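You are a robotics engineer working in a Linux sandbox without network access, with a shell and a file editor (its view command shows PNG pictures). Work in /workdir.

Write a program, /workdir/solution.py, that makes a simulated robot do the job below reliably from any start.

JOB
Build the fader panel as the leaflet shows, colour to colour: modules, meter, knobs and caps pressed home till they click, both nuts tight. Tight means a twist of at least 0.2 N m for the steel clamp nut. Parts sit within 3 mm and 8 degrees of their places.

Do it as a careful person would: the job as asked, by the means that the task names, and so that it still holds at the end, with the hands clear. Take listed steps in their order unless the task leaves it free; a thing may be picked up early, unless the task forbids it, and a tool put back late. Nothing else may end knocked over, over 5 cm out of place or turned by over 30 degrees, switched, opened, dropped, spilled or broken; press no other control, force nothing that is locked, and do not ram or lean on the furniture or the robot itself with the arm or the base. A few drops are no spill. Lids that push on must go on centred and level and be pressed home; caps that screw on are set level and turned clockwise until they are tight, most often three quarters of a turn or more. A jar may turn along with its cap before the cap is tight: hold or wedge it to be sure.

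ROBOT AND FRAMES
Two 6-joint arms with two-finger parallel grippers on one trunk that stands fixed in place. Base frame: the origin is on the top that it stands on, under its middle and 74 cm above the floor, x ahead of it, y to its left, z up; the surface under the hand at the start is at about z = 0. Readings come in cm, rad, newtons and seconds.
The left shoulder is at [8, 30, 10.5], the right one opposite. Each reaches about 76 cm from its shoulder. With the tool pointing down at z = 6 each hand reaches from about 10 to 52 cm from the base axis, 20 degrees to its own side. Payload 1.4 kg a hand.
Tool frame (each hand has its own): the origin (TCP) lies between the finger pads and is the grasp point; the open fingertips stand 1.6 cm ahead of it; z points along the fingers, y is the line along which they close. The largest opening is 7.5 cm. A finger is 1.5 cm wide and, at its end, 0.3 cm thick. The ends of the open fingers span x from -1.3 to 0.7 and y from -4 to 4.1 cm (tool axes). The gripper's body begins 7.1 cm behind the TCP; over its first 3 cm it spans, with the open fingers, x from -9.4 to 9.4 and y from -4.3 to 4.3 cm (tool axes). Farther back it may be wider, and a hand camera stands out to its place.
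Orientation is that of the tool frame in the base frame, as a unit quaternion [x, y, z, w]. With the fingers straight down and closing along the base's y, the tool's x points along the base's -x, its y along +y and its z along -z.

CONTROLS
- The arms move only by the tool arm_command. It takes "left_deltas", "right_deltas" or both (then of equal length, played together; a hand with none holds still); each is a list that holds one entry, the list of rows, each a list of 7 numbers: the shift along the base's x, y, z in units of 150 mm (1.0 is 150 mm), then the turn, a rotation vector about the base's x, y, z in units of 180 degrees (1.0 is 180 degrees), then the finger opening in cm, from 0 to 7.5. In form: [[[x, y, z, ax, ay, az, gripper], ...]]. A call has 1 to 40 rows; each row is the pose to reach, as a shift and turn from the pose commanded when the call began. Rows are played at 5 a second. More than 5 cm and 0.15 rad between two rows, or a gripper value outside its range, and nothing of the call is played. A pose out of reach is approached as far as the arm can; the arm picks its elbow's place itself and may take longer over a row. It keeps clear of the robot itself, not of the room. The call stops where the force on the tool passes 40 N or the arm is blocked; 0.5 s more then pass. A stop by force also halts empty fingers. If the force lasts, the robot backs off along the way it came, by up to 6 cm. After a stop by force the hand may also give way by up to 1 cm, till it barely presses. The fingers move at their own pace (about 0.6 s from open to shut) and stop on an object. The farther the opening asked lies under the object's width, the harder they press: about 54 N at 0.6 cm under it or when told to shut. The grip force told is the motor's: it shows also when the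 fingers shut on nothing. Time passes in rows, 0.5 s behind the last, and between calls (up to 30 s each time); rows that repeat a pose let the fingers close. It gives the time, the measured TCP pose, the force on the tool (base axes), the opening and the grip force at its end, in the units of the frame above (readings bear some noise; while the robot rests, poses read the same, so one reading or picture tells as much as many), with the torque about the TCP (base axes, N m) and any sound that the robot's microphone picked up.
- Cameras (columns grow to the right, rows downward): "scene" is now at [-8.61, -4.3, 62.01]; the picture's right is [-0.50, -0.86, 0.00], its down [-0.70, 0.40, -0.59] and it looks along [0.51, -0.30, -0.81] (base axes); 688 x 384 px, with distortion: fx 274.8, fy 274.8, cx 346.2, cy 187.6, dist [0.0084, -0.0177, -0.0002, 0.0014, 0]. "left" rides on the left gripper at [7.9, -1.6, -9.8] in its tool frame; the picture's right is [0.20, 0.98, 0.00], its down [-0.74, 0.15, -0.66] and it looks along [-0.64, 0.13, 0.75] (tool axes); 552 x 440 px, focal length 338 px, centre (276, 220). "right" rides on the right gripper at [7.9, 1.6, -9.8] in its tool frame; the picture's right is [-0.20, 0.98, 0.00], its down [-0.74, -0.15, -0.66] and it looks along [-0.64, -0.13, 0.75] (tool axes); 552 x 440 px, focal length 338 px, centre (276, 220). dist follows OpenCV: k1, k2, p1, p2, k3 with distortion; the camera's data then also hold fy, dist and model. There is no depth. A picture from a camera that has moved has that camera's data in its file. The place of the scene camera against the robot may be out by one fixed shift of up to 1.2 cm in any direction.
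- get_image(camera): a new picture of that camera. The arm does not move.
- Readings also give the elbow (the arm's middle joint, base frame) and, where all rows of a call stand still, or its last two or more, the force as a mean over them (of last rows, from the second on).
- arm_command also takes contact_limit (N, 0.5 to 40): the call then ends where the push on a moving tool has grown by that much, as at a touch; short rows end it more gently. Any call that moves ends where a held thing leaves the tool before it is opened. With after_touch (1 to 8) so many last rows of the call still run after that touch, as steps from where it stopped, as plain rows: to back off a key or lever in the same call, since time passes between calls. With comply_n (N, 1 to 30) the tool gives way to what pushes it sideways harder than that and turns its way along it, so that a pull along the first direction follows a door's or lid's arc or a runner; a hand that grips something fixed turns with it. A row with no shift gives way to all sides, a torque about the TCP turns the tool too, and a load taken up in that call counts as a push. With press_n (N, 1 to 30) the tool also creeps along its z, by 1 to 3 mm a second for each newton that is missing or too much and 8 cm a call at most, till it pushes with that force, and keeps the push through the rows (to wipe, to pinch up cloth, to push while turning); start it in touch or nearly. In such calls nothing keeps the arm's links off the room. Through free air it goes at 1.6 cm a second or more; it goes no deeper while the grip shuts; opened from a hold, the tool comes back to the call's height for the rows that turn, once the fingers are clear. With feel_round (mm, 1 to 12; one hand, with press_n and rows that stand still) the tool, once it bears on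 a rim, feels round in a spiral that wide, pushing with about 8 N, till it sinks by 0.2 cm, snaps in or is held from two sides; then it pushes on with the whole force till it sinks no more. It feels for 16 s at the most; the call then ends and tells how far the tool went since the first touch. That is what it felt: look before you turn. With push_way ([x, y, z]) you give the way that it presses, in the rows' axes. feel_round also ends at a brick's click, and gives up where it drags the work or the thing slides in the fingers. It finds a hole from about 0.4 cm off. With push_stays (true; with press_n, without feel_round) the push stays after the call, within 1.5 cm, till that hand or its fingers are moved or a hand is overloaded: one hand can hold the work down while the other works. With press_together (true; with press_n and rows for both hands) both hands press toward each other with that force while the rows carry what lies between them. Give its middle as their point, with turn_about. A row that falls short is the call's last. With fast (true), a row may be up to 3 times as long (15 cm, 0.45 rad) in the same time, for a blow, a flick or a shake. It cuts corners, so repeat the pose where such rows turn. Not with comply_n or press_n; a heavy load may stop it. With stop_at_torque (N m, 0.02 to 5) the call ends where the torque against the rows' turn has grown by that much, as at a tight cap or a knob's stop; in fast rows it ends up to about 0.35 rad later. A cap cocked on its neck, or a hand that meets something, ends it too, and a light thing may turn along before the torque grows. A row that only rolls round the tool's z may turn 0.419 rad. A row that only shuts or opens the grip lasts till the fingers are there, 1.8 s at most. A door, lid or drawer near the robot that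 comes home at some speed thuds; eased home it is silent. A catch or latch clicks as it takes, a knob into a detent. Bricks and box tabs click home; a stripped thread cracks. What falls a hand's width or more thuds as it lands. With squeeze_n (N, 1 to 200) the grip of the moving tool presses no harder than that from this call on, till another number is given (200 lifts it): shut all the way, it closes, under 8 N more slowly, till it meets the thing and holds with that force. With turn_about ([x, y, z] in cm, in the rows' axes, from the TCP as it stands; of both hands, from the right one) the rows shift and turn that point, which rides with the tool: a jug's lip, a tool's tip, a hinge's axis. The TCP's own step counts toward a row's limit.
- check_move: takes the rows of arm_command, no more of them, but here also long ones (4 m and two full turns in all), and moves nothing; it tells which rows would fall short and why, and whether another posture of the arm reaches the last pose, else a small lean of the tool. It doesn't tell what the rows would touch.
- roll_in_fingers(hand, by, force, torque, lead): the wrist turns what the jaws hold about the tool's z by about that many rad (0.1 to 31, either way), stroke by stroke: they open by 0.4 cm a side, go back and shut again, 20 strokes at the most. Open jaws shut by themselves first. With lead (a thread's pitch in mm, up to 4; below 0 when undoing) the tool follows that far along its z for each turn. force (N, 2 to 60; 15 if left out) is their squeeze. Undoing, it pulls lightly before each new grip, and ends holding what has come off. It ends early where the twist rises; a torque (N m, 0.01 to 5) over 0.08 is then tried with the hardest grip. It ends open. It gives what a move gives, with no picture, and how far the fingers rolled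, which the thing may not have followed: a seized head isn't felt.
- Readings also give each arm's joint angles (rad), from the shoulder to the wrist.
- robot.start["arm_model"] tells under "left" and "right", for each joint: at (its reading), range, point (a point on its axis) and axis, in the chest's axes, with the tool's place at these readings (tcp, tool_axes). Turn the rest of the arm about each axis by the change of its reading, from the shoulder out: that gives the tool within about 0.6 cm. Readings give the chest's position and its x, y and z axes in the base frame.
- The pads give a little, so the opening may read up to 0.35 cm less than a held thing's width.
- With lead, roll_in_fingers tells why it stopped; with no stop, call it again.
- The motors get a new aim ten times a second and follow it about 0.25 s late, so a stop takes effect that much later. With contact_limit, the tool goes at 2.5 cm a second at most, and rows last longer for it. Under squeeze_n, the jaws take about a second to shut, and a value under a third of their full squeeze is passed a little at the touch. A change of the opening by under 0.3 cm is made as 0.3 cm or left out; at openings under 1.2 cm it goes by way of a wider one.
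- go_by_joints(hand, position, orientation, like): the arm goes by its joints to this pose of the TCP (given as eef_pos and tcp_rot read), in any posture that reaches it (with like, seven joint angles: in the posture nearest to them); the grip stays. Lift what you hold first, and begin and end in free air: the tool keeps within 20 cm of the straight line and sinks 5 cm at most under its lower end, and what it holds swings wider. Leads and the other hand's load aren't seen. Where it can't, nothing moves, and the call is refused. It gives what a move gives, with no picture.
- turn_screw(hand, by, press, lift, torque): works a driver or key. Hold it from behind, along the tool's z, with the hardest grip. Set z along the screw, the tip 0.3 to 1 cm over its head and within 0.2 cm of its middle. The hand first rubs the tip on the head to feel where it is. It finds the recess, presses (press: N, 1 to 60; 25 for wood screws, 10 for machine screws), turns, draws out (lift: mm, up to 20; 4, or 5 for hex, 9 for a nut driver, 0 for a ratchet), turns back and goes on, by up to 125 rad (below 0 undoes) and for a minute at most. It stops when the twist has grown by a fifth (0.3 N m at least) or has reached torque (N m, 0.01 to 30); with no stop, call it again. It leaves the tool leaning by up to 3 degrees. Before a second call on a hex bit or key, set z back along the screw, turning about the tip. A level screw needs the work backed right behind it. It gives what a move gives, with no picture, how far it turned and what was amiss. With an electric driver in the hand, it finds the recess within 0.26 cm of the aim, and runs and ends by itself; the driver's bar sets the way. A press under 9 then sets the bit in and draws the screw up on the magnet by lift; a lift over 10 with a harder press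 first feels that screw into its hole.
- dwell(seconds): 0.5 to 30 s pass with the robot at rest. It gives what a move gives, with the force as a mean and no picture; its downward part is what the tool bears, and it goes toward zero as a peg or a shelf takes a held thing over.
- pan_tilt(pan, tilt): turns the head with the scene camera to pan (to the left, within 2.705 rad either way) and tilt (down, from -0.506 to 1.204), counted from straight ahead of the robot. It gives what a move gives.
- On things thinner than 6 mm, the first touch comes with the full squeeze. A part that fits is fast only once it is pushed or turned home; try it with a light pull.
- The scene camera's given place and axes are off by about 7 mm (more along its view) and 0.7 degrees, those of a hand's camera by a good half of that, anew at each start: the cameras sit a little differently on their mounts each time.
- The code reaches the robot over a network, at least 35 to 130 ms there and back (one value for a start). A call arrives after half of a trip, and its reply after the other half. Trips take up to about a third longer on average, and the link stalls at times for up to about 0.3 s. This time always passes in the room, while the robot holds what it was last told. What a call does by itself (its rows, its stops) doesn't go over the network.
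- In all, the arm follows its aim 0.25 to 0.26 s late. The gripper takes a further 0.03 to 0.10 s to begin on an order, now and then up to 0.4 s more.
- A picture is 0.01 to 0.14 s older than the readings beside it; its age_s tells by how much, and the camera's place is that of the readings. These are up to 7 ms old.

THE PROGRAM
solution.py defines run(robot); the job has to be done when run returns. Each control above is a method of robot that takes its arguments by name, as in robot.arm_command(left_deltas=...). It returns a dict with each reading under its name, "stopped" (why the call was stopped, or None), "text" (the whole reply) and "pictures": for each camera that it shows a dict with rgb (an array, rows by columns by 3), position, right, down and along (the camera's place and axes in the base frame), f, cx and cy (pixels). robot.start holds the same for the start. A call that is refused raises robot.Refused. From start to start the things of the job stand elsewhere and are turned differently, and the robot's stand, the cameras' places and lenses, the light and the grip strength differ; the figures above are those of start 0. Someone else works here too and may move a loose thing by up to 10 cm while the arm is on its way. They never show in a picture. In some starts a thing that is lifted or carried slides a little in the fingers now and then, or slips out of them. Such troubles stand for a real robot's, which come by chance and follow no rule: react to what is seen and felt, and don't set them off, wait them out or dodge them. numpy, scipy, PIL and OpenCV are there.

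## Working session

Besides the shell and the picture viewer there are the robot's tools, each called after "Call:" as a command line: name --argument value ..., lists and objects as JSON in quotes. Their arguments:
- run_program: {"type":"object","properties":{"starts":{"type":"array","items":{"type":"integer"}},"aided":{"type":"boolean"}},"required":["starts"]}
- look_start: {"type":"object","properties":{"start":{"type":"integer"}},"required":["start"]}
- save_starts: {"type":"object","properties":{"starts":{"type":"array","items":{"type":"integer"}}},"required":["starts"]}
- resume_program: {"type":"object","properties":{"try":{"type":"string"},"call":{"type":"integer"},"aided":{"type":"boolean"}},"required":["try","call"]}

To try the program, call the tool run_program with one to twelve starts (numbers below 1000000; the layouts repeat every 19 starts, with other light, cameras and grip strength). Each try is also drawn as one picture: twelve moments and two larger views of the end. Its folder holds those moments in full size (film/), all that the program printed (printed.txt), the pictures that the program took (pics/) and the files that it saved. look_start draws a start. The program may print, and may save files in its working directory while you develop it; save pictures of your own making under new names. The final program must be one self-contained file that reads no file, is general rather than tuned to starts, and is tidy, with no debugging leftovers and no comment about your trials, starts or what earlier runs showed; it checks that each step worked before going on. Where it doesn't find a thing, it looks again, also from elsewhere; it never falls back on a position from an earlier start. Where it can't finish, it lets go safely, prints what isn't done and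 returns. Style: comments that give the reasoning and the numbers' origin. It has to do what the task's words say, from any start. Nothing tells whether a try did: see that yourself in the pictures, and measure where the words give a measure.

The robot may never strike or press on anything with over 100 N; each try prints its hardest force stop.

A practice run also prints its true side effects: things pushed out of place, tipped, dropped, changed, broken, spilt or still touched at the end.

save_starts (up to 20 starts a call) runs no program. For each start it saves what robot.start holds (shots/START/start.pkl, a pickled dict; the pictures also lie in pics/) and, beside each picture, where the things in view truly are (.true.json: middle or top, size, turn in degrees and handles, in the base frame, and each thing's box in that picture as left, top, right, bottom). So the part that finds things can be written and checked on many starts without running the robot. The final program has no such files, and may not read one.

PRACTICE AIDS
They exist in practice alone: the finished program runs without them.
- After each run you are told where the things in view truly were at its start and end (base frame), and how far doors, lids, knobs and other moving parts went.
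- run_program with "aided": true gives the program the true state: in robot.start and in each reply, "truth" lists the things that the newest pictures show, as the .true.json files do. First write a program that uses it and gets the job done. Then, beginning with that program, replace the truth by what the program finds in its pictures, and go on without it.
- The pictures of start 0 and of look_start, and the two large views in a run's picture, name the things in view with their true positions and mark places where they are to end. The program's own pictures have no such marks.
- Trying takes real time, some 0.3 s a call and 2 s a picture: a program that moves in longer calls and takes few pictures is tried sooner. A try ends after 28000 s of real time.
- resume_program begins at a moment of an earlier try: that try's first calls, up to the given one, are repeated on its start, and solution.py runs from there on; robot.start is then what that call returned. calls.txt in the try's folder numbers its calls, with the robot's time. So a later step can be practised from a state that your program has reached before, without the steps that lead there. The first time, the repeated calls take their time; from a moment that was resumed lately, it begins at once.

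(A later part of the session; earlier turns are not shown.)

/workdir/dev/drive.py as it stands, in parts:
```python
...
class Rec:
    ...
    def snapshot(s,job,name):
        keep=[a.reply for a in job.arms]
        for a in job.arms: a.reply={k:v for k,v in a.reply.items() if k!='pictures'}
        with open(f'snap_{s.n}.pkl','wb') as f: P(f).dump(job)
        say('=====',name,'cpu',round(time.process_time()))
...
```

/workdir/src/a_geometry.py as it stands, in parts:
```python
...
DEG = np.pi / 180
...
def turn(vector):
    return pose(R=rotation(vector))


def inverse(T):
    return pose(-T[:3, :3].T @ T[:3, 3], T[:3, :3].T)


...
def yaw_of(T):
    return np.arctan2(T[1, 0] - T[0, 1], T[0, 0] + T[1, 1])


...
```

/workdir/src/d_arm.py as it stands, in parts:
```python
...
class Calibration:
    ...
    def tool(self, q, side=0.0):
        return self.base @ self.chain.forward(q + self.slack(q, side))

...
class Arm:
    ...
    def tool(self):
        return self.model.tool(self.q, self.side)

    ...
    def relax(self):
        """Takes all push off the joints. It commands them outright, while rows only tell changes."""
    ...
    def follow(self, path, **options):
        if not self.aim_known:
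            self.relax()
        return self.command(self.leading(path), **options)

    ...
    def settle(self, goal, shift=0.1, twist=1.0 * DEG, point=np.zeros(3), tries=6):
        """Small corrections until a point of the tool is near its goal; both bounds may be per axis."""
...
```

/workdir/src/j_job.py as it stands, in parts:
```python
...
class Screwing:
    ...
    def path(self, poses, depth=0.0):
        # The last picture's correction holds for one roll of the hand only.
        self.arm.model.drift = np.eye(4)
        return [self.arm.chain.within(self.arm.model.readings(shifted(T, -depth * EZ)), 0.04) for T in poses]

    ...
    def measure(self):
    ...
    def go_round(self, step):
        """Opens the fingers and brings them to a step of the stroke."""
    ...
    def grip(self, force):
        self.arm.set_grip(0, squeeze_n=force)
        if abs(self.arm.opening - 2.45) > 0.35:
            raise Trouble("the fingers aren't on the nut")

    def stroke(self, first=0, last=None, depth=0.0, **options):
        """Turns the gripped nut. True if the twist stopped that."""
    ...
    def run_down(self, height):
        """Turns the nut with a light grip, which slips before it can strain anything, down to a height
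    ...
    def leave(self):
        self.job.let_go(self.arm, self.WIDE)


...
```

View /workdir/view/a.png

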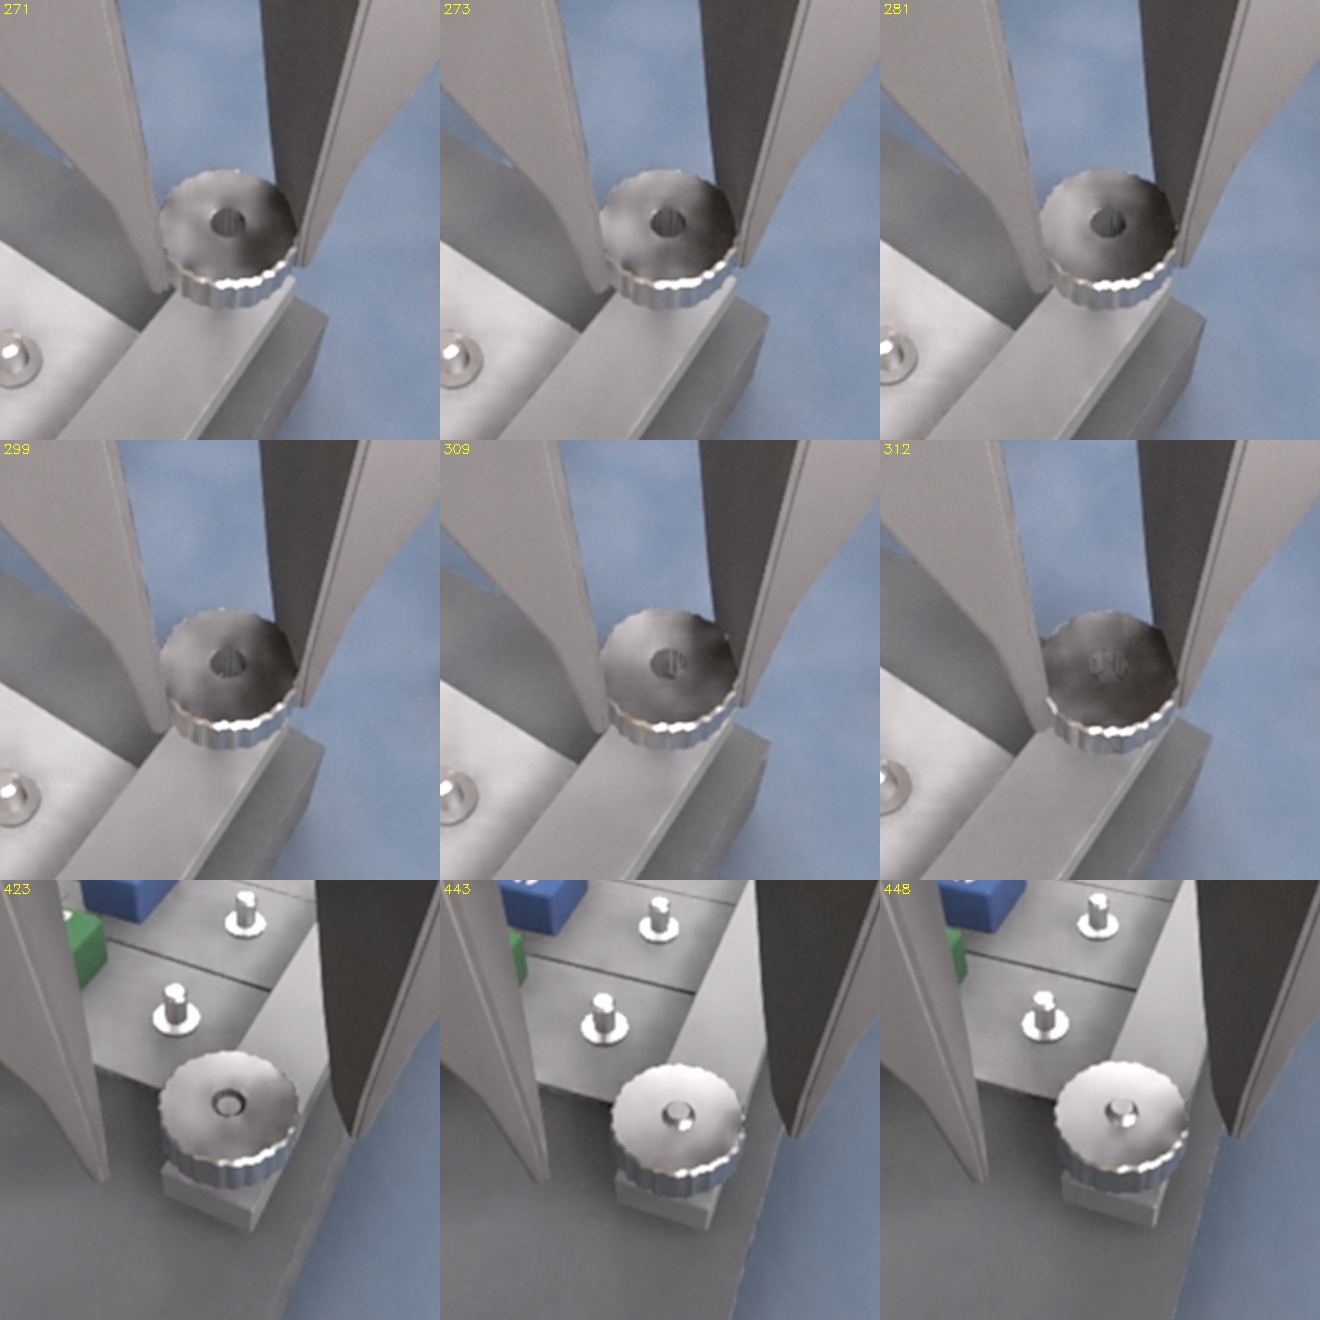

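View /workdir/runs/025_start6/film.png

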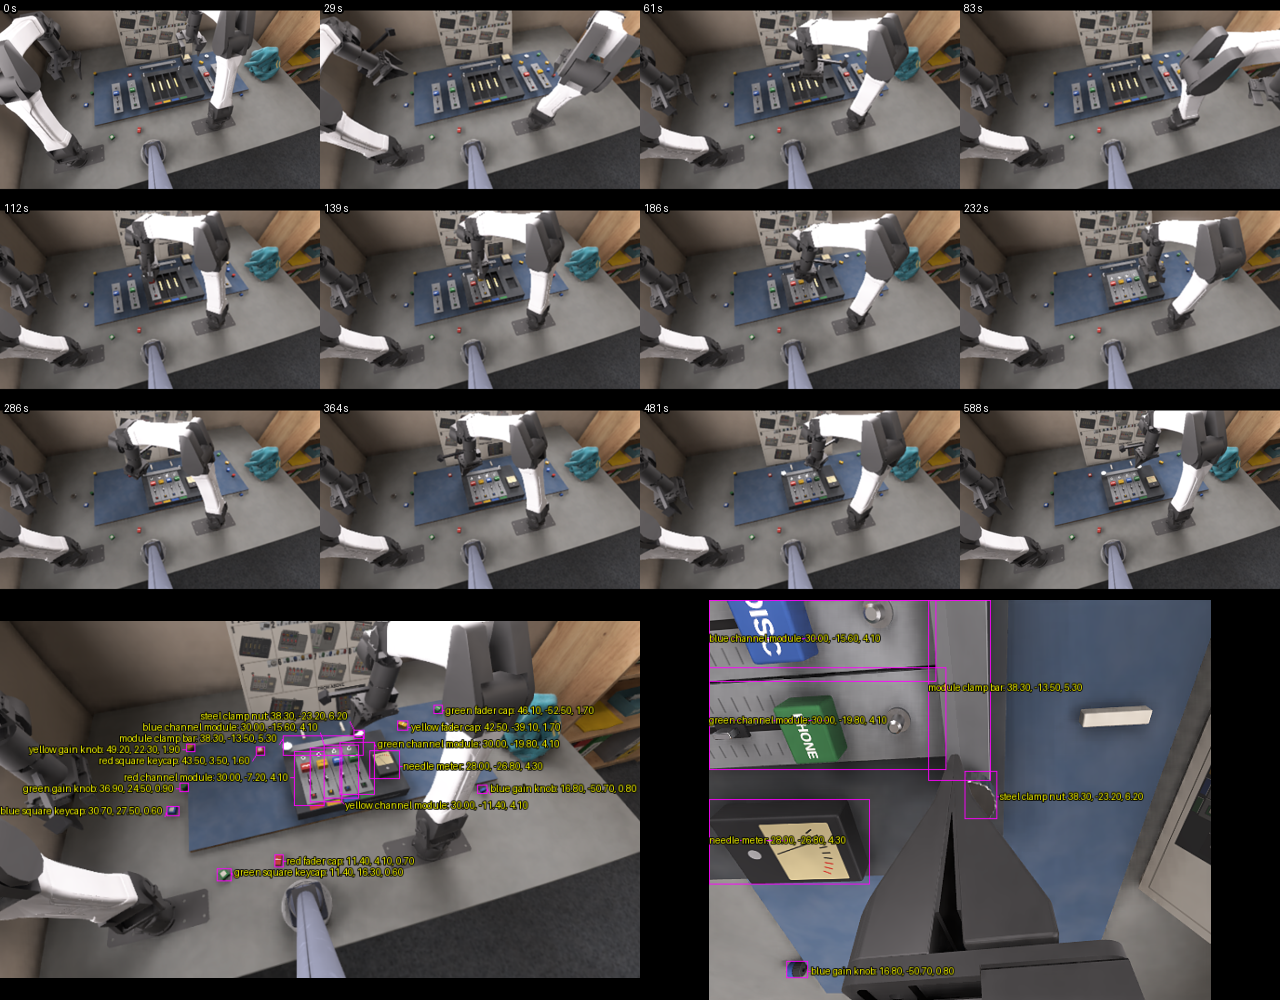

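```bash
cd /workdir
cat > dev/x5.py <<'E'
from j_job import *
def experiment(job):
    s=job.nuts[1]; arm=s.arm
    s.run_down(0.12)
    def wind(s):
        arm=s.arm
        for _ in range(6):
            s.go_round(0); s.measure(); s.grip(30)
            if s.stroke(stop_at_torque=0.12): break
    wind(s); s.leave()
    s=job.nuts[0]
    s.run_down(0.12); wind(s)
    job.robot.snapshot(job,'wound')
    for s in job.nuts:
        arm=s.arm
        s.go_round(8); s.measure(); arm.settle(s.poses[8],0.2,3*DEG,tries=2); s.grip(200)
        ends=s.path(s.poses[s.progress:s.progress+10])
        y0=arm.tool
        for a,b in zip(ends,ends[1:]):
            for q in np.linspace(a,b,5)[1:]:
                arm.follow([q],free=False)
                tq=arm.reply[arm.hand+'_wrist_torque']
                say('step',round(yaw_of(arm.tool@inverse(y0)),3),tq,arm.force,arm.opening,(arm.aim-arm.q)*1000)
                if tq[2]>(0.45 if s is job.nuts[0] else 1.6): break
            else: continue
            break
        arm.relax(); say('relaxed',round(yaw_of(arm.tool@inverse(y0)),3),arm.reply[arm.hand+'_wrist_torque'])
        s.leave()
E
echo "025_start6 420 x5" > dev/resume.txt; cat src/b_vision.py | sed -n 1,400p
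```

```text
from a_geometry import *

# ---------------------------------------------------------------------------
# Edge models, and fitting them to a picture.
# ---------------------------------------------------------------------------

# Across an edge, towards a face of such a colour, this mix of R, G and B grows.
# The mix for blue is nought for the duller blue of the mat.
KEYS = {None: (0, 0, 0), "light": (1, 1, 1), "dark": (-1, -1, -1),
        "red": (1, -0.6, -0.4), "yellow": (0.6, 0.4, -1), "green": (-0.6, 1, -0.4),
        "blue": (-0.2, -1, 0.9)}


class Solid:
    """A convex body, which hides what is behind it and is in the fingers' way."""

    def __init__(self, corners, planes=None):
        self.corners = np.asarray(corners, float)
        if planes is None:
            planes = np.unique(ConvexHull(self.corners).equations.round(5), axis=0)
        self.planes = planes

    def moved(self, T):
        return Solid(apply(T, self.corners), self.planes @ inverse(T))

    def clearance(self, points):
        """A lower bound of the points' distance from the body; below 0 inside it."""
        return (points @ self.planes[:, :3].T + self.planes[:, 3]).max(axis=-1)


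def box_solid(low, high):
    planes = np.c_[np.r_[np.eye(3), -np.eye(3)], np.r_[-np.asarray(high, float), low]]
    return Solid(list(itertools.product(*zip(low, high))), planes)


class Shape:
    """Points along the edges of a rigid thing, its solids, and its paint: (corners, colour).

    Each point has its edge's direction, the normals of the two faces that meet
    there, a radius (a rounded edge is seen that far out from the point), the way
    into the first face, and colour keys for when the edge is an outline or a crease.
    """

    FIELDS = ("point", "along", "face1", "face2", "inward", "radius", "outline_key",
              "crease_key", "weight")
    VECTORS = ("along", "face1", "face2", "inward")

    def __init__(self, step=0.4):
        self.step = step
        self.solids, self.paint = [], []
        for name in self.FIELDS:
            setattr(self, name, np.zeros(0 if name in ("radius", "weight") else (0, 3)))

    def add(self, point, along, face1, face2, inward, radius=0.0, outline=None, crease=None,
            weight=1.0):
        n = len(point)
        # The points of one edge share their errors, so a long edge counts less per point.
        values = (point, along, face1, face2, inward, radius, KEYS[outline], KEYS[crease],
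                  weight / np.sqrt(n))
        for name, value in zip(self.FIELDS, values):
            old = getattr(self, name)
            setattr(self, name, np.concatenate([old, np.broadcast_to(value, (n,) + old.shape[1:])]))

    def line(self, a, b, face1, face2, inward=None, **style):
        a, b = np.asarray(a, float), np.asarray(b, float)
        n = max(2, int(np.linalg.norm(b - a) / self.step + 0.437))
        share = (np.arange(n) + 1.0) / (n + 1)
        inward = -np.asarray(face2, float) if inward is None else inward
        self.add(a + share[:, None] * (b - a), unit(b - a), face1, face2, inward, **style)

    def rectangle(self, x0, x1, y0, y1, z):
        """The sides of a level rectangle, each with its outward normal."""
        return [((x0, y0, z), (x0, y1, z), -EX), ((x1, y0, z), (x1, y1, z), EX),
                ((x0, y0, z), (x1, y0, z), -EY), ((x0, y1, z), (x1, y1, z), EY)]

    def box(self, x0, x1, y0, y1, z0, z1, colour=None, crease=None, round_by=0.0, edges="tsb",
            weight=1.0):
        """A block; edges tells which count: top, sides (the upright ones), bottom."""
        self.solids.append(box_solid((x0, y0, z0), (x1, y1, z1)))
        self.paint.append((self.solids[-1].corners, colour))
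        r = round_by
        x0, x1, y0, y1 = x0 + r, x1 - r, y0 + r, y1 - r
        style = dict(radius=r, outline=colour, weight=weight)
        for letter, z, up in (("t", z1 - r, EZ), ("b", z0 + r, -EZ)):
            if letter in edges:
                for a, b, out in self.rectangle(x0, x1, y0, y1, z):
                    self.line(a, b, up, out, crease=crease if letter == "t" else None, **style)
        if "s" in edges:
            for (x, nx), (y, ny) in itertools.product(((x0, -EX), (x1, EX)), ((y0, -EY), (y1, EY))):
                self.line((x, y, z0 + r), (x, y, z1 - r), nx, ny, **style)

    def patch(self, x0, x1, y0, y1, z, colour, up=EZ, weight=1.0):
        """A rectangle printed on a level face."""
        self.paint.append((np.array(list(itertools.product((x0, x1), (y0, y1), (z,)))), colour))
        for a, b, out in self.rectangle(x0, x1, y0, y1, z):
            self.line(a, b, up, up, inward=-out, crease=colour, weight=weight)

    def pocket(self, x0, x1, y0, y1, z):
        """The rim of a recess, whose walls are darker than the face round it."""
        for a, b, out in self.rectangle(x0, x1, y0, y1, z):
            self.line(a, b, EZ, -out, outline="light", crease="light")

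    def round_points(self, x, y, z, radius):
        n = max(12, 4 * int(2 * np.pi * radius / self.step / 4 + 0.437))
        angle = np.arange(n) * 2 * np.pi / n
        out = np.c_[np.cos(angle), np.sin(angle), np.zeros(n)]
        return (x, y, z) + radius * out, np.cross(EZ, out), out

    def ring(self, x, y, z, radius, up=EZ, weight=1.0, **style):
        """The rim of a round end."""
        point, along, out = self.round_points(x, y, z, radius)
        self.add(point, along, up, out, -out, weight=2 * weight, **style)

    def disc(self, x, y, z, radius, colour, up=EZ, weight=1.0):
        """A round mark or hole on a level face."""
        point, along, out = self.round_points(x, y, z, radius)
        self.add(point, along, up, up, -out, crease=colour, weight=2 * weight)

    def shaft(self, x, y, z0, z1, radius, colour=None, weight=1.0):
        """The side of a cylinder, which is seen as two outlines."""
        for side in (1, -1):
            self.line((x, y, z0), (x, y, z1), np.zeros(3), np.zeros(3), radius=side * radius,
                      outline=colour, weight=weight)
        angle = np.arange(12) * np.pi / 6
        self.solids.append(Solid([(x + radius * np.cos(a), y + radius * np.sin(a), z)
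                                  for a in angle for z in (z0, z1)]))
        self.paint.append((self.solids[-1].corners, colour))

    def moved(self, T):
        out = Shape(self.step)
        for name in self.FIELDS:
            value = getattr(self, name)
            setattr(out, name, value @ T[:3, :3].T if name in self.VECTORS else value)
        out.point = apply(T, self.point)
        out.solids = [solid.moved(T) for solid in self.solids]
        out.paint = [(apply(T, corners), colour) for corners, colour in self.paint]
        return out

    @classmethod
    def joined(cls, shapes):
        out = cls()
        for name in cls.FIELDS:
            setattr(out, name, np.concatenate([getattr(s, name) for s in shapes]))
        out.solids = [solid for s in shapes for solid in s.solids]
        out.paint = [coat for s in shapes for coat in s.paint]
        return out


def hidden(points, solids, grow):
    """Which points (camera frame) lie behind one of the solids, each grown by grow."""
    if not solids or not len(points):
        return np.zeros(len(points), bool)
    planes = np.concatenate([s.planes for s in solids]).astype(np.float32)
    first = np.cumsum([0] + [len(s.planes) for s in solids[:-1]])
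    rate = planes[:, :3] @ points.T.astype(np.float32)
    rate[np.abs(rate) < 1e-6] = 1e-6
    share = (grow - planes[:, 3:]) / rate
    enter = np.maximum.reduceat(np.where(rate < 0, share, 0), first)
    leave = np.minimum.reduceat(np.where(rate > 0, share, 1), first)
    return (enter < leave).any(axis=0)


class Picture:
    """An image with its lens. blockers are solids in the camera's frame, such as the fingers."""

    def __init__(self, data, name="scene"):
        self.name, self.rgb = name, np.asarray(data["rgb"], np.uint8)
        self.height, self.width = self.rgb.shape[:2]
        self.focal = np.array([data["f"], data.get("fy", data["f"])], float)
        self.centre = np.array([data["cx"], data["cy"]]) - 0.5
        self.dist = np.asarray(data["dist"], float) if "dist" in data else None
        axes = np.c_[data["right"], data["down"], data["along"]]
        self.given = pose(data["position"], Rotation.from_matrix(axes).as_matrix())
        self.camera = self.given
        self.blockers = []
        grey = self.soft.mean(axis=2)
        self.grain = max(0.15, 1.5 * float(np.median(np.abs(np.diff(grey, axis=1)))))

    @property
    @functools.lru_cache(maxsize=3)
    def soft(self):
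        return cv2.GaussianBlur(self.rgb.astype(np.float32), (0, 0), 0.7)

    @property
    @functools.lru_cache(maxsize=1)
    def edge_field(self):
        """Strength and direction of the edges, as the cosine and sine of twice their normal's angle."""
        dx, dy = (cv2.Sobel(self.soft, cv2.CV_32F, *order, scale=0.25) for order in ((1, 0), (0, 1)))
        xx, xy, yy = (dx * dx).sum(2), (dx * dy).sum(2), (dy * dy).sum(2)
        clear = 4 * (2.5 * self.grain + 0.025 * self.soft.mean(axis=2)) ** 2
        return cv2.GaussianBlur(np.dstack([xx - yy, 2 * xy]) / (xx + yy + clear)[..., None], (0, 0), 1.3)

    def project(self, points):
        xy = points[..., :2] / np.maximum(points[..., 2:], 0.5)
        if self.dist is not None:
            k1, k2, p1, p2, k3 = self.dist
            x, y = xy[..., 0], xy[..., 1]
            r2 = np.minimum(x * x + y * y, 3.0)
            bulge = 1 + r2 * (k1 + r2 * (k2 + r2 * k3))
            xy = np.stack([x * bulge + 2 * p1 * x * y + p2 * (r2 + 2 * x * x),
                           y * bulge + p1 * (r2 + 2 * y * y) + 2 * p2 * x * y], axis=-1)
        return xy * self.focal + self.centre

    def pixel(self, points):
        """Where points of the base frame appear."""
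        return self.project(apply(inverse(self.camera), points))

    def on_level(self, pixel, z):
        """The points at height z (base frame) that pixels show."""
        xy = (np.asarray(pixel, float) - self.centre) / self.focal
        if self.dist is not None:
            xy = cv2.undistortPoints(xy.reshape(-1, 1, 2), np.eye(3), self.dist).reshape(xy.shape)
        ray = xy @ self.camera[:3, :2].T + self.camera[:3, 2]
        return self.camera[:3, 3] + ray * (np.asarray(z)[..., None] - self.camera[2, 3]) / np.minimum(ray[..., 2:], -1e-3)

    def inside(self, uv, border=3):
        return ((uv >= border) & (uv <= (self.width - 1 - border, self.height - 1 - border))).all(-1)

    def shows(self, points, solids=(), grow=0.1):
        """Which points (base frame) are in view, hidden neither by blockers nor by these solids."""
        back = inverse(self.camera)
        local = apply(back, points)
        seen = (local[:, 2] > 2) & self.inside(self.project(local))
        seen[seen] = ~hidden(local[seen], self.blockers + [s.moved(back) for s in solids], grow)
        return seen

    def sample(self, uv, image=None):
        """Colours, or the values of another image, at an array (n, m, 2) of places."""
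        image = self.soft if image is None else image
        return cv2.remap(image, uv.astype(np.float32), None, cv2.INTER_LINEAR,
                         borderMode=cv2.BORDER_REPLICATE)


class Edges:
    """The edge points of a shape that a picture shows when the shape is at T (camera frame)."""

    def __init__(self, picture, shape, T, blockers=(), anywhere=False):
        R = T[:3, :3].T
        point, along = apply(T, shape.point), shape.along @ R
        face1, face2, inward = shape.face1 @ R, shape.face2 @ R, shape.inward @ R
        sight = unit(point)
        seen1, seen2 = -(face1 * sight).sum(1), -(face2 * sight).sum(1)
        across = unit(np.cross(along, sight))
        curved = ~shape.face1.any(axis=1)
        outline = curved | (seen1 * seen2 < 0)
        away = np.where(curved, np.sign(shape.radius), np.sign(((face1 + face2) * across).sum(1)))
        point = point + across * (away * np.abs(shape.radius) * outline)[:, None]
        inward = np.where(outline[:, None], -across * away[:, None], inward)
        # A face seen edge-on brings two edges too close together to tell apart.
        keep = curved | (np.maximum(seen1, seen2) > 0.15)
        keep &= outline | ((shape.radius == 0) & (np.minimum(seen1, seen2) > 0.12))
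        keep &= (point[:, 2] > 2) & (np.abs((along * sight).sum(1)) < 0.97)
        if not anywhere:
            keep &= picture.inside(picture.project(point))
        index = np.flatnonzero(keep)
        near = point[index] - 0.05 * sight[index]
        covered = hidden(near, [s.moved(T) for s in shape.solids], -0.02)
        covered |= hidden(near - 0.25 * sight[index], list(blockers), 0.08)
        covered |= hidden(point[index], picture.blockers, 0.09)
        self.index = index = index[~covered]
        self.point, self.weight, self.outline = point[index], shape.weight[index], outline[index]
        self.uv = picture.project(self.point)
        self.tangent = unit(picture.project(self.point + 0.01 * along[index]) - self.uv)
        normal = self.tangent[:, ::-1] * (1, -1)
        into = picture.project(self.point + 0.01 * inward[index]) - self.uv
        self.normal = normal * np.where((normal * into).sum(1) < 0, -1, 1)[:, None]
        self.key = unit(np.where(self.outline[:, None], shape.outline_key[index],
                                 shape.crease_key[index]))
        # How far each point moves across its edge, in pixels, for a small motion of the shape.
        depth = self.point[:, 2:]
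        scaled = self.normal * picture.focal
        pull = np.c_[scaled, -(scaled * self.point[:, :2] / depth).sum(1)] / depth
        self.motion = np.c_[pull, np.cross(self.point, pull)]

    def __len__(self):
        return len(self.index)

    def profiles(self, picture, reach):
        """Edge strength (0 to 1) and raw contrast at half-pixel steps across each edge."""
        steps = np.arange(-2 * reach - 1, 2 * reach + 2) * 0.5
        places = self.uv[:, None] + steps[None, :, None] * self.normal[:, None]
        colour = sum(picture.sample(places + k * self.tangent[:, None]) for k in (-1.5, 0, 1.5)) / 3
        change = colour[:, 2:] - colour[:, :-2]
        contrast = np.linalg.norm(change, axis=2)
        keyed = np.einsum("nsc,nc->ns", change, self.key)
        contrast[(keyed < 0.1 * contrast) & self.key.any(axis=1)[:, None]] = 0
        contrast[~picture.inside(places[:, 1:-1], 1)] = 0
        # What counts as a clear edge scales with the grain and with the brightness there.
        clear = 2.5 * picture.grain + 0.025 * colour[:, 1:-1].mean(axis=2)
        return steps[1:-1], contrast ** 2 / (contrast ** 2 + 2 * clear ** 2), contrast

    def match(self, picture, doubt):
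        """Offset of the likeliest edge from each point, and its strength."""
        doubt = np.broadcast_to(doubt, len(self))
        steps, strength, contrast = self.profiles(picture, int(min(12, 2 + 2.5 * doubt.max())))
        peak = np.zeros_like(contrast, bool)
        peak[:, 1:-1] = (contrast[:, 1:-1] > contrast[:, :-2]) & (contrast[:, 1:-1] >= contrast[:, 2:])
        merit = peak * strength * contrast ** 0.5 * np.exp(-0.5 * (steps / doubt[:, None]) ** 2)
        best = np.clip(merit.argmax(axis=1), 1, len(steps) - 2)
        row = np.arange(len(self))
        a, b, c = (contrast[row, best + k] for k in (-1, 0, 1))
        offset = steps[best] + np.clip(0.25 * (c - a) / np.maximum(2 * b - a - c, 1e-6), -0.25, 0.25)
        return offset, strength[row, best] * peak[row, best]


def root(covariance):
    values, vectors = np.linalg.eigh(covariance)
    return vectors * np.sqrt(np.maximum(values, 1e-14))


class Fit:
    """A shape's pose T in the camera's frame, from its edges and a prior (T0, covariance).

    support is the share of the visible edge points that found an edge where the fit
    puts them, count their number; information tells what the picture alone fixes.
    """

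    NOISE = 0.35  # px: error of one whole edge

    def __init__(self, picture, shape, T0, covariance, blockers=(), start=None, search=True):
        self.T, self.covariance = T0 if start is None else start, covariance
        self.support, self.count, self.information = 0.0, 0, np.zeros((6, 6))
        S = root(covariance)
        z = np.zeros(6) if start is None else np.linalg.solve(S, six_of(start @ inverse(T0)))
        doubts = (1.5, 1.0, 0.8, 0.8) if search else (2.5, 1.5, 1.0, 0.8, 0.8)
        for round_ in range(2 * search + len(doubts)):
            edges = Edges(picture, shape, self.T, blockers)
            if len(edges) < 6:
                return
            J = edges.motion @ S
            if round_ < 2 * search:
                step = self.search(picture, edges, J, z, 1.0 if round_ == 0 else 0.4)
            else:
                doubt = doubts[round_ - 2 * search]
                offset, strength = edges.match(picture, doubt)
                step = np.zeros(6)
                for _ in range(4):
                    miss = (offset - J @ step) / (0.7 * doubt)
                    w = edges.weight * strength / (1 + miss ** 2) ** 2 / self.NOISE ** 2
                    H = J.T @ (w[:, None] * J) + np.eye(6)
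                    step = np.linalg.solve(H, J.T @ (w * offset) - z)
            z = z + step
            self.T = small_pose(S @ step) @ self.T
        self.covariance = S @ np.linalg.solve(H, S.T)
        self.information = edges.motion.T @ (w[:, None] * edges.motion)
        self.strain = float(np.linalg.norm(z))
        self.edges, self.found = edges, strength * (np.abs(offset - J @ step) < 1.0)
        self.count = len(edges)
        self.support = float(np.average(self.found, weights=edges.weight))

    @staticmethod
    def search(picture, edges, J, z, width):
        """The step that puts most points on edges: a random search that narrows down."""
        pick = np.unique(np.linspace(0, len(edges) - 1, 400).astype(int))
        size = width * np.linalg.norm(J, axis=1)
        reach = int(np.clip(3 * np.percentile(size, 80) + 2, 3, 45))
        strength = edges.profiles(picture, reach)[1][pick]
        J, weight, row = J[pick], edges.weight[pick] * len(edges) / len(pick), np.arange(len(pick))
        random = np.random.default_rng(0)
        best, steps = np.zeros((1, 6)), random.normal(size=(1500, 6)) * width
        # Directions in which the points move much are narrowed first.
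        gain, axes = np.linalg.eigh(J.T @ J / len(J))
        for blur in np.geomspace(max(0.8, reach / 7), 0.6, 5):
            table = cv2.GaussianBlur(strength, (2 * int(5 * blur) + 1, 1), 2 * blur, sigmaY=0.1,
                                     borderType=cv2.BORDER_CONSTANT) * np.sqrt(max(1, blur))
            steps = np.r_[best, steps]
            at = np.clip(np.rint(2 * (steps @ J.T + reach)).astype(int), 0, 4 * reach)
            score = table[row, at] @ weight - 0.25 * ((steps + z) ** 2).sum(1)
            best = steps[np.argsort(-score)[:12]]
            jitter = np.minimum(0.5 * width, 0.6 * blur / np.sqrt(gain + 1e-9))
            steps = np.repeat(best, 50, axis=0) + (random.normal(size=(600, 6)) * jitter) @ axes.T
        return best[0]


def best_fit(picture, shape, T0, covariance, blockers=(), tries=6, enough=0.7):
    """Fit() from several starts, for a prior so wide that it may lock on the wrong edges."""
    random, S = np.random.default_rng(1), root(covariance)
    best = Fit(picture, shape, T0, covariance, blockers)
    for _ in range(tries - 1):
        if best.support >= enough:
            break
        fit = Fit(picture, shape, T0, covariance, blockers, start=small_pose(S @ random.normal(size=6)) @ T0)
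        best = max(best, fit, key=lambda f: f.support * min(f.count, 60))
    return best
```

Call:
resume_program --try "025_start6" --call 420

```text
start 6: the program ran to its end; ended at 654 s after 64 calls; force stops 0; side effects: none; picture: runs/026_start6/film.png
truly, at the start (base frame, cm): module clamp bar middle [46.5, -13.5, 2.3], turned -90.0 degrees; red channel module middle [29.5, -36.5, 3.1], turned -90.0 degrees; red fader cap middle [11.4, 4.1, 0.7], turned -107.0 degrees; red square keycap middle [43.5, 3.5, 1.6], turned -90.0 degrees; yellow channel module middle [29.5, -44.5, 3.1], turned -90.0 degrees; yellow gain knob middle [49.2, 22.3, 1.9], turned -147.0 degrees; yellow fader cap middle [42.5, -39.1, 1.7], turned -45.0 degrees; blue channel module middle [29.5, 11.5, 3.1], turned -90.0 degrees; blue gain knob middle [16.8, -50.7, 0.8], turned 92.0 degrees; blue square keycap middle [30.7, 27.5, 0.6], turned 167.0 degrees; green channel module middle [29.5, 3.5, 3.1], turned -90.0 degrees; green gain knob middle [36.9, 24.5, 0.9], turned 93.0 degrees; green fader cap middle [46.1, -52.5, 1.7], turned 33.0 degrees; green square keycap middle [11.4, 16.3, 0.6], turned 30.0 degrees; needle meter middle [45.7, -30.5, 2.8], turned -90.0 degrees; steel clamp nut middle [37.5, 33.8, 0.7], turned 110.0 degrees
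truly, at the end (base frame, cm): module clamp bar middle [38.4, -13.5, 5.2], turned 90.0 degrees; red channel module middle [30.0, -7.2, 4.1], turned -90.0 degrees; red gain knob middle [28.5, -52.5, 1.9], turned -90.0 degrees; red fader cap middle [11.4, 4.1, 0.7], turned -107.0 degrees; red square keycap middle [43.5, 3.5, 1.6], turned -90.0 degrees; yellow channel module middle [30.0, -11.4, 4.1], turned -90.0 degrees; yellow gain knob middle [49.2, 22.3, 1.9], turned -147.0 degrees; yellow square keycap middle [38.5, -54.1, 1.6], turned -124.0 degrees; blue channel module middle [30.0, -15.6, 4.1], turned -90.0 degrees; blue gain knob middle [16.8, -50.7, 0.8], turned 92.0 degrees; blue fader cap middle [33.2, -51.8, 1.7], turned -118.0 degrees; blue square keycap middle [30.7, 27.5, 0.6], turned 167.0 degrees; green channel module middle [30.0, -19.8, 4.1], turned -90.0 degrees; green gain knob middle [36.9, 24.5, 0.9], turned 93.0 degrees; green square keycap middle [11.4, 16.3, 0.6], turned 30.0 degrees; needle meter middle [28.0, -26.8, 4.3], turned -90.0 degrees
dev/x5.py", line 12, in experiment
    s.run_down(0.12); wind(s)
                      ~~~~^^^
  File "/workdir/dev/x5.py", line 9, in wind
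    if s.stroke(stop_at_torque=0.12): break
       ~~~~~~~~^^^^^^^^^^^^^^^^^^^^^
  File "/workdir/src/j_job.py", line 221, in stroke
    self.job.verify(arm)
    ~~~~~~~~~~~~~~~^^^^^
  File "/workdir/src/h_look.py", line 85, in verify
    raise Trouble(f"the {arm.hand} arm was stopped: {arm.reply['stopped']}")
h_look.Trouble: the right arm was stopped: stopped in row 34 (right hand): the held thing left the tool; the commanded pose is now the measured one
```

```bash
cd /workdir && cat runs/026_start6/dev.txt | cut -c1-250 | head -70; grep get_image runs/026_start6/calls.txt | tail -12 | awk '{printf $1","}'
```

```text
423 498s    look right 0.79 502 3.5 [ 0.13 -0.    0.07] [ 0.12 -0.14  0.04]
423 498s   nut 0.79 0.3 0.3 turns 3.17
425 504s   stroke 30 [0.02, -0.16, 0.01] [ 1.1 -2.1 -1. ] 2.39
428 508s    look right 0.81 524 4.4 [0.11 0.05 0.07] [ 0.06 -0.2   0.31]
428 508s   nut 0.78 0.29 0.24 turns 3.79
430 521s   stroke 31 [-0.01, -0.1, 0.04] [ 3.8  0.4 -0.4] 2.37
433 525s    look right 0.52 555 4.8 [-0.06  0.01  0.06] [ 0.14  0.01 -0.32]
433 525s   nut 0.74 0.25 0.21 turns 4.44
435 537s   stroke 31 [-0.05, -0.11, 0.09] [ 1.9 -1.   1.2] 2.37
438 541s    look right free 0.38 552
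438 541s   nut 0.72 0.18 0.14 turns 5.08
440 553s   stroke 31 [-0.01, -0.12, 0.05] [ 2.3 -0.7  0. ] 2.37
443 557s    look right free 0.41 561
443 557s   nut 0.76 0.12 0.08 turns 5.73
446 559s    look right 0.77 489 3.2 [ 0.06 -0.01  0.12] [ 0.1 -0.2 -0.2]
446 559s   nut 0.79 0.07 0.08 turns 5.73
448 569s   stroke 31 [0.02, -0.13, 0.47] [ 2.8 -1.6 -0.3] 2.32
451 572s    look right free 0.4 544
451 572s   nut 0.75 0.0 0.01 turns 6.37
453 576s    ! arm_command stopped in row 4 (right hand): the torque grew by the amount asked; the commanded pose is now the measured one []
453 576s   stroke 1 [0.01, 0.01, -0.21] [2.1 1.3 2. ] 2.35
459 582s    look right 0.65 354 2.2 [ 0.02 -0.03 -0.1 ] [-0.09  0.1  -0.08]
459 582s   nut 0.76 0.33 0.31 turns 3.19
461 588s   stroke 30 [0.02, -0.09, 0.07] [ 2.1  1.2 -0.2] 2.39
464 592s    look right free 0.44 410
464 592s   nut 0.78 0.27 0.25 turns 3.81
466 605s   stroke 31 [0.02, -0.1, 0.07] [2.8 0.4 0.2] 2.37
469 609s    look right free 0.4 417
469 609s   nut 0.78 0.2 0.19 turns 4.46
471 622s   stroke 31 [0.04, -0.17, 0.08] [ 2.6  2.7 -0.7] 2.37
474 625s    look right free 0.48 415
474 625s   nut 0.78 0.14 0.12 turns 5.1
476 638s   stroke 31 [0.0, -0.08, 0.15] [ 3.2  1.7 -0.5] 2.37
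479 642s    look right free 0.36 416
479 642s   nut 0.74 0.07 0.06 turns 5.75
482 644s    look right 0.68 359 2.3 [ 0.08 -0.02 -0.04] [ 0.01 -0.02 -0.15]
482 644s   nut 0.74 0.09 0.07 turns 5.75
484 654s    ! arm_command stopped in row 34 (right hand): the held thing left the tool; the commanded pose is now the measured one []
484 654s   stroke 31 [-0.01, 0.0, 0.02] [-0.1 -0.5  0.6] 0.0
484 654s Traceback (most recent call last):
  File "/workdir/dev/drive.py", line 67, in run
    try: job.work()
         ~~~~~~~~^^
  File "/workdir/dev/x5.py", line 12, in experiment
    s.run_down(0.12); wind(s)
                      ~~~~^^^
  File "/workdir/dev/x5.py", line 9, in wind
    if s.stroke(stop_at_torque=0.12): break
       ~~~~~~~~^^^^^^^^^^^^^^^^^^^^^
  File "/workdir/src/j_job.py", line 221, in stroke
    self.job.verify(arm)
    ~~~~~~~~~~~~~~~^^^^^
  File "/workdir/src/h_look.py", line 85, in verify
    raise Trouble(f"the {arm.hand} arm was stopped: {arm.reply['stopped']}")
h_look.Trouble: the right arm was stopped: stopped in row 34 (right hand): the held thing left the tool; the commanded pose is now the measured one

428,433,438,443,446,451,459,464,469,474,479,482,
```

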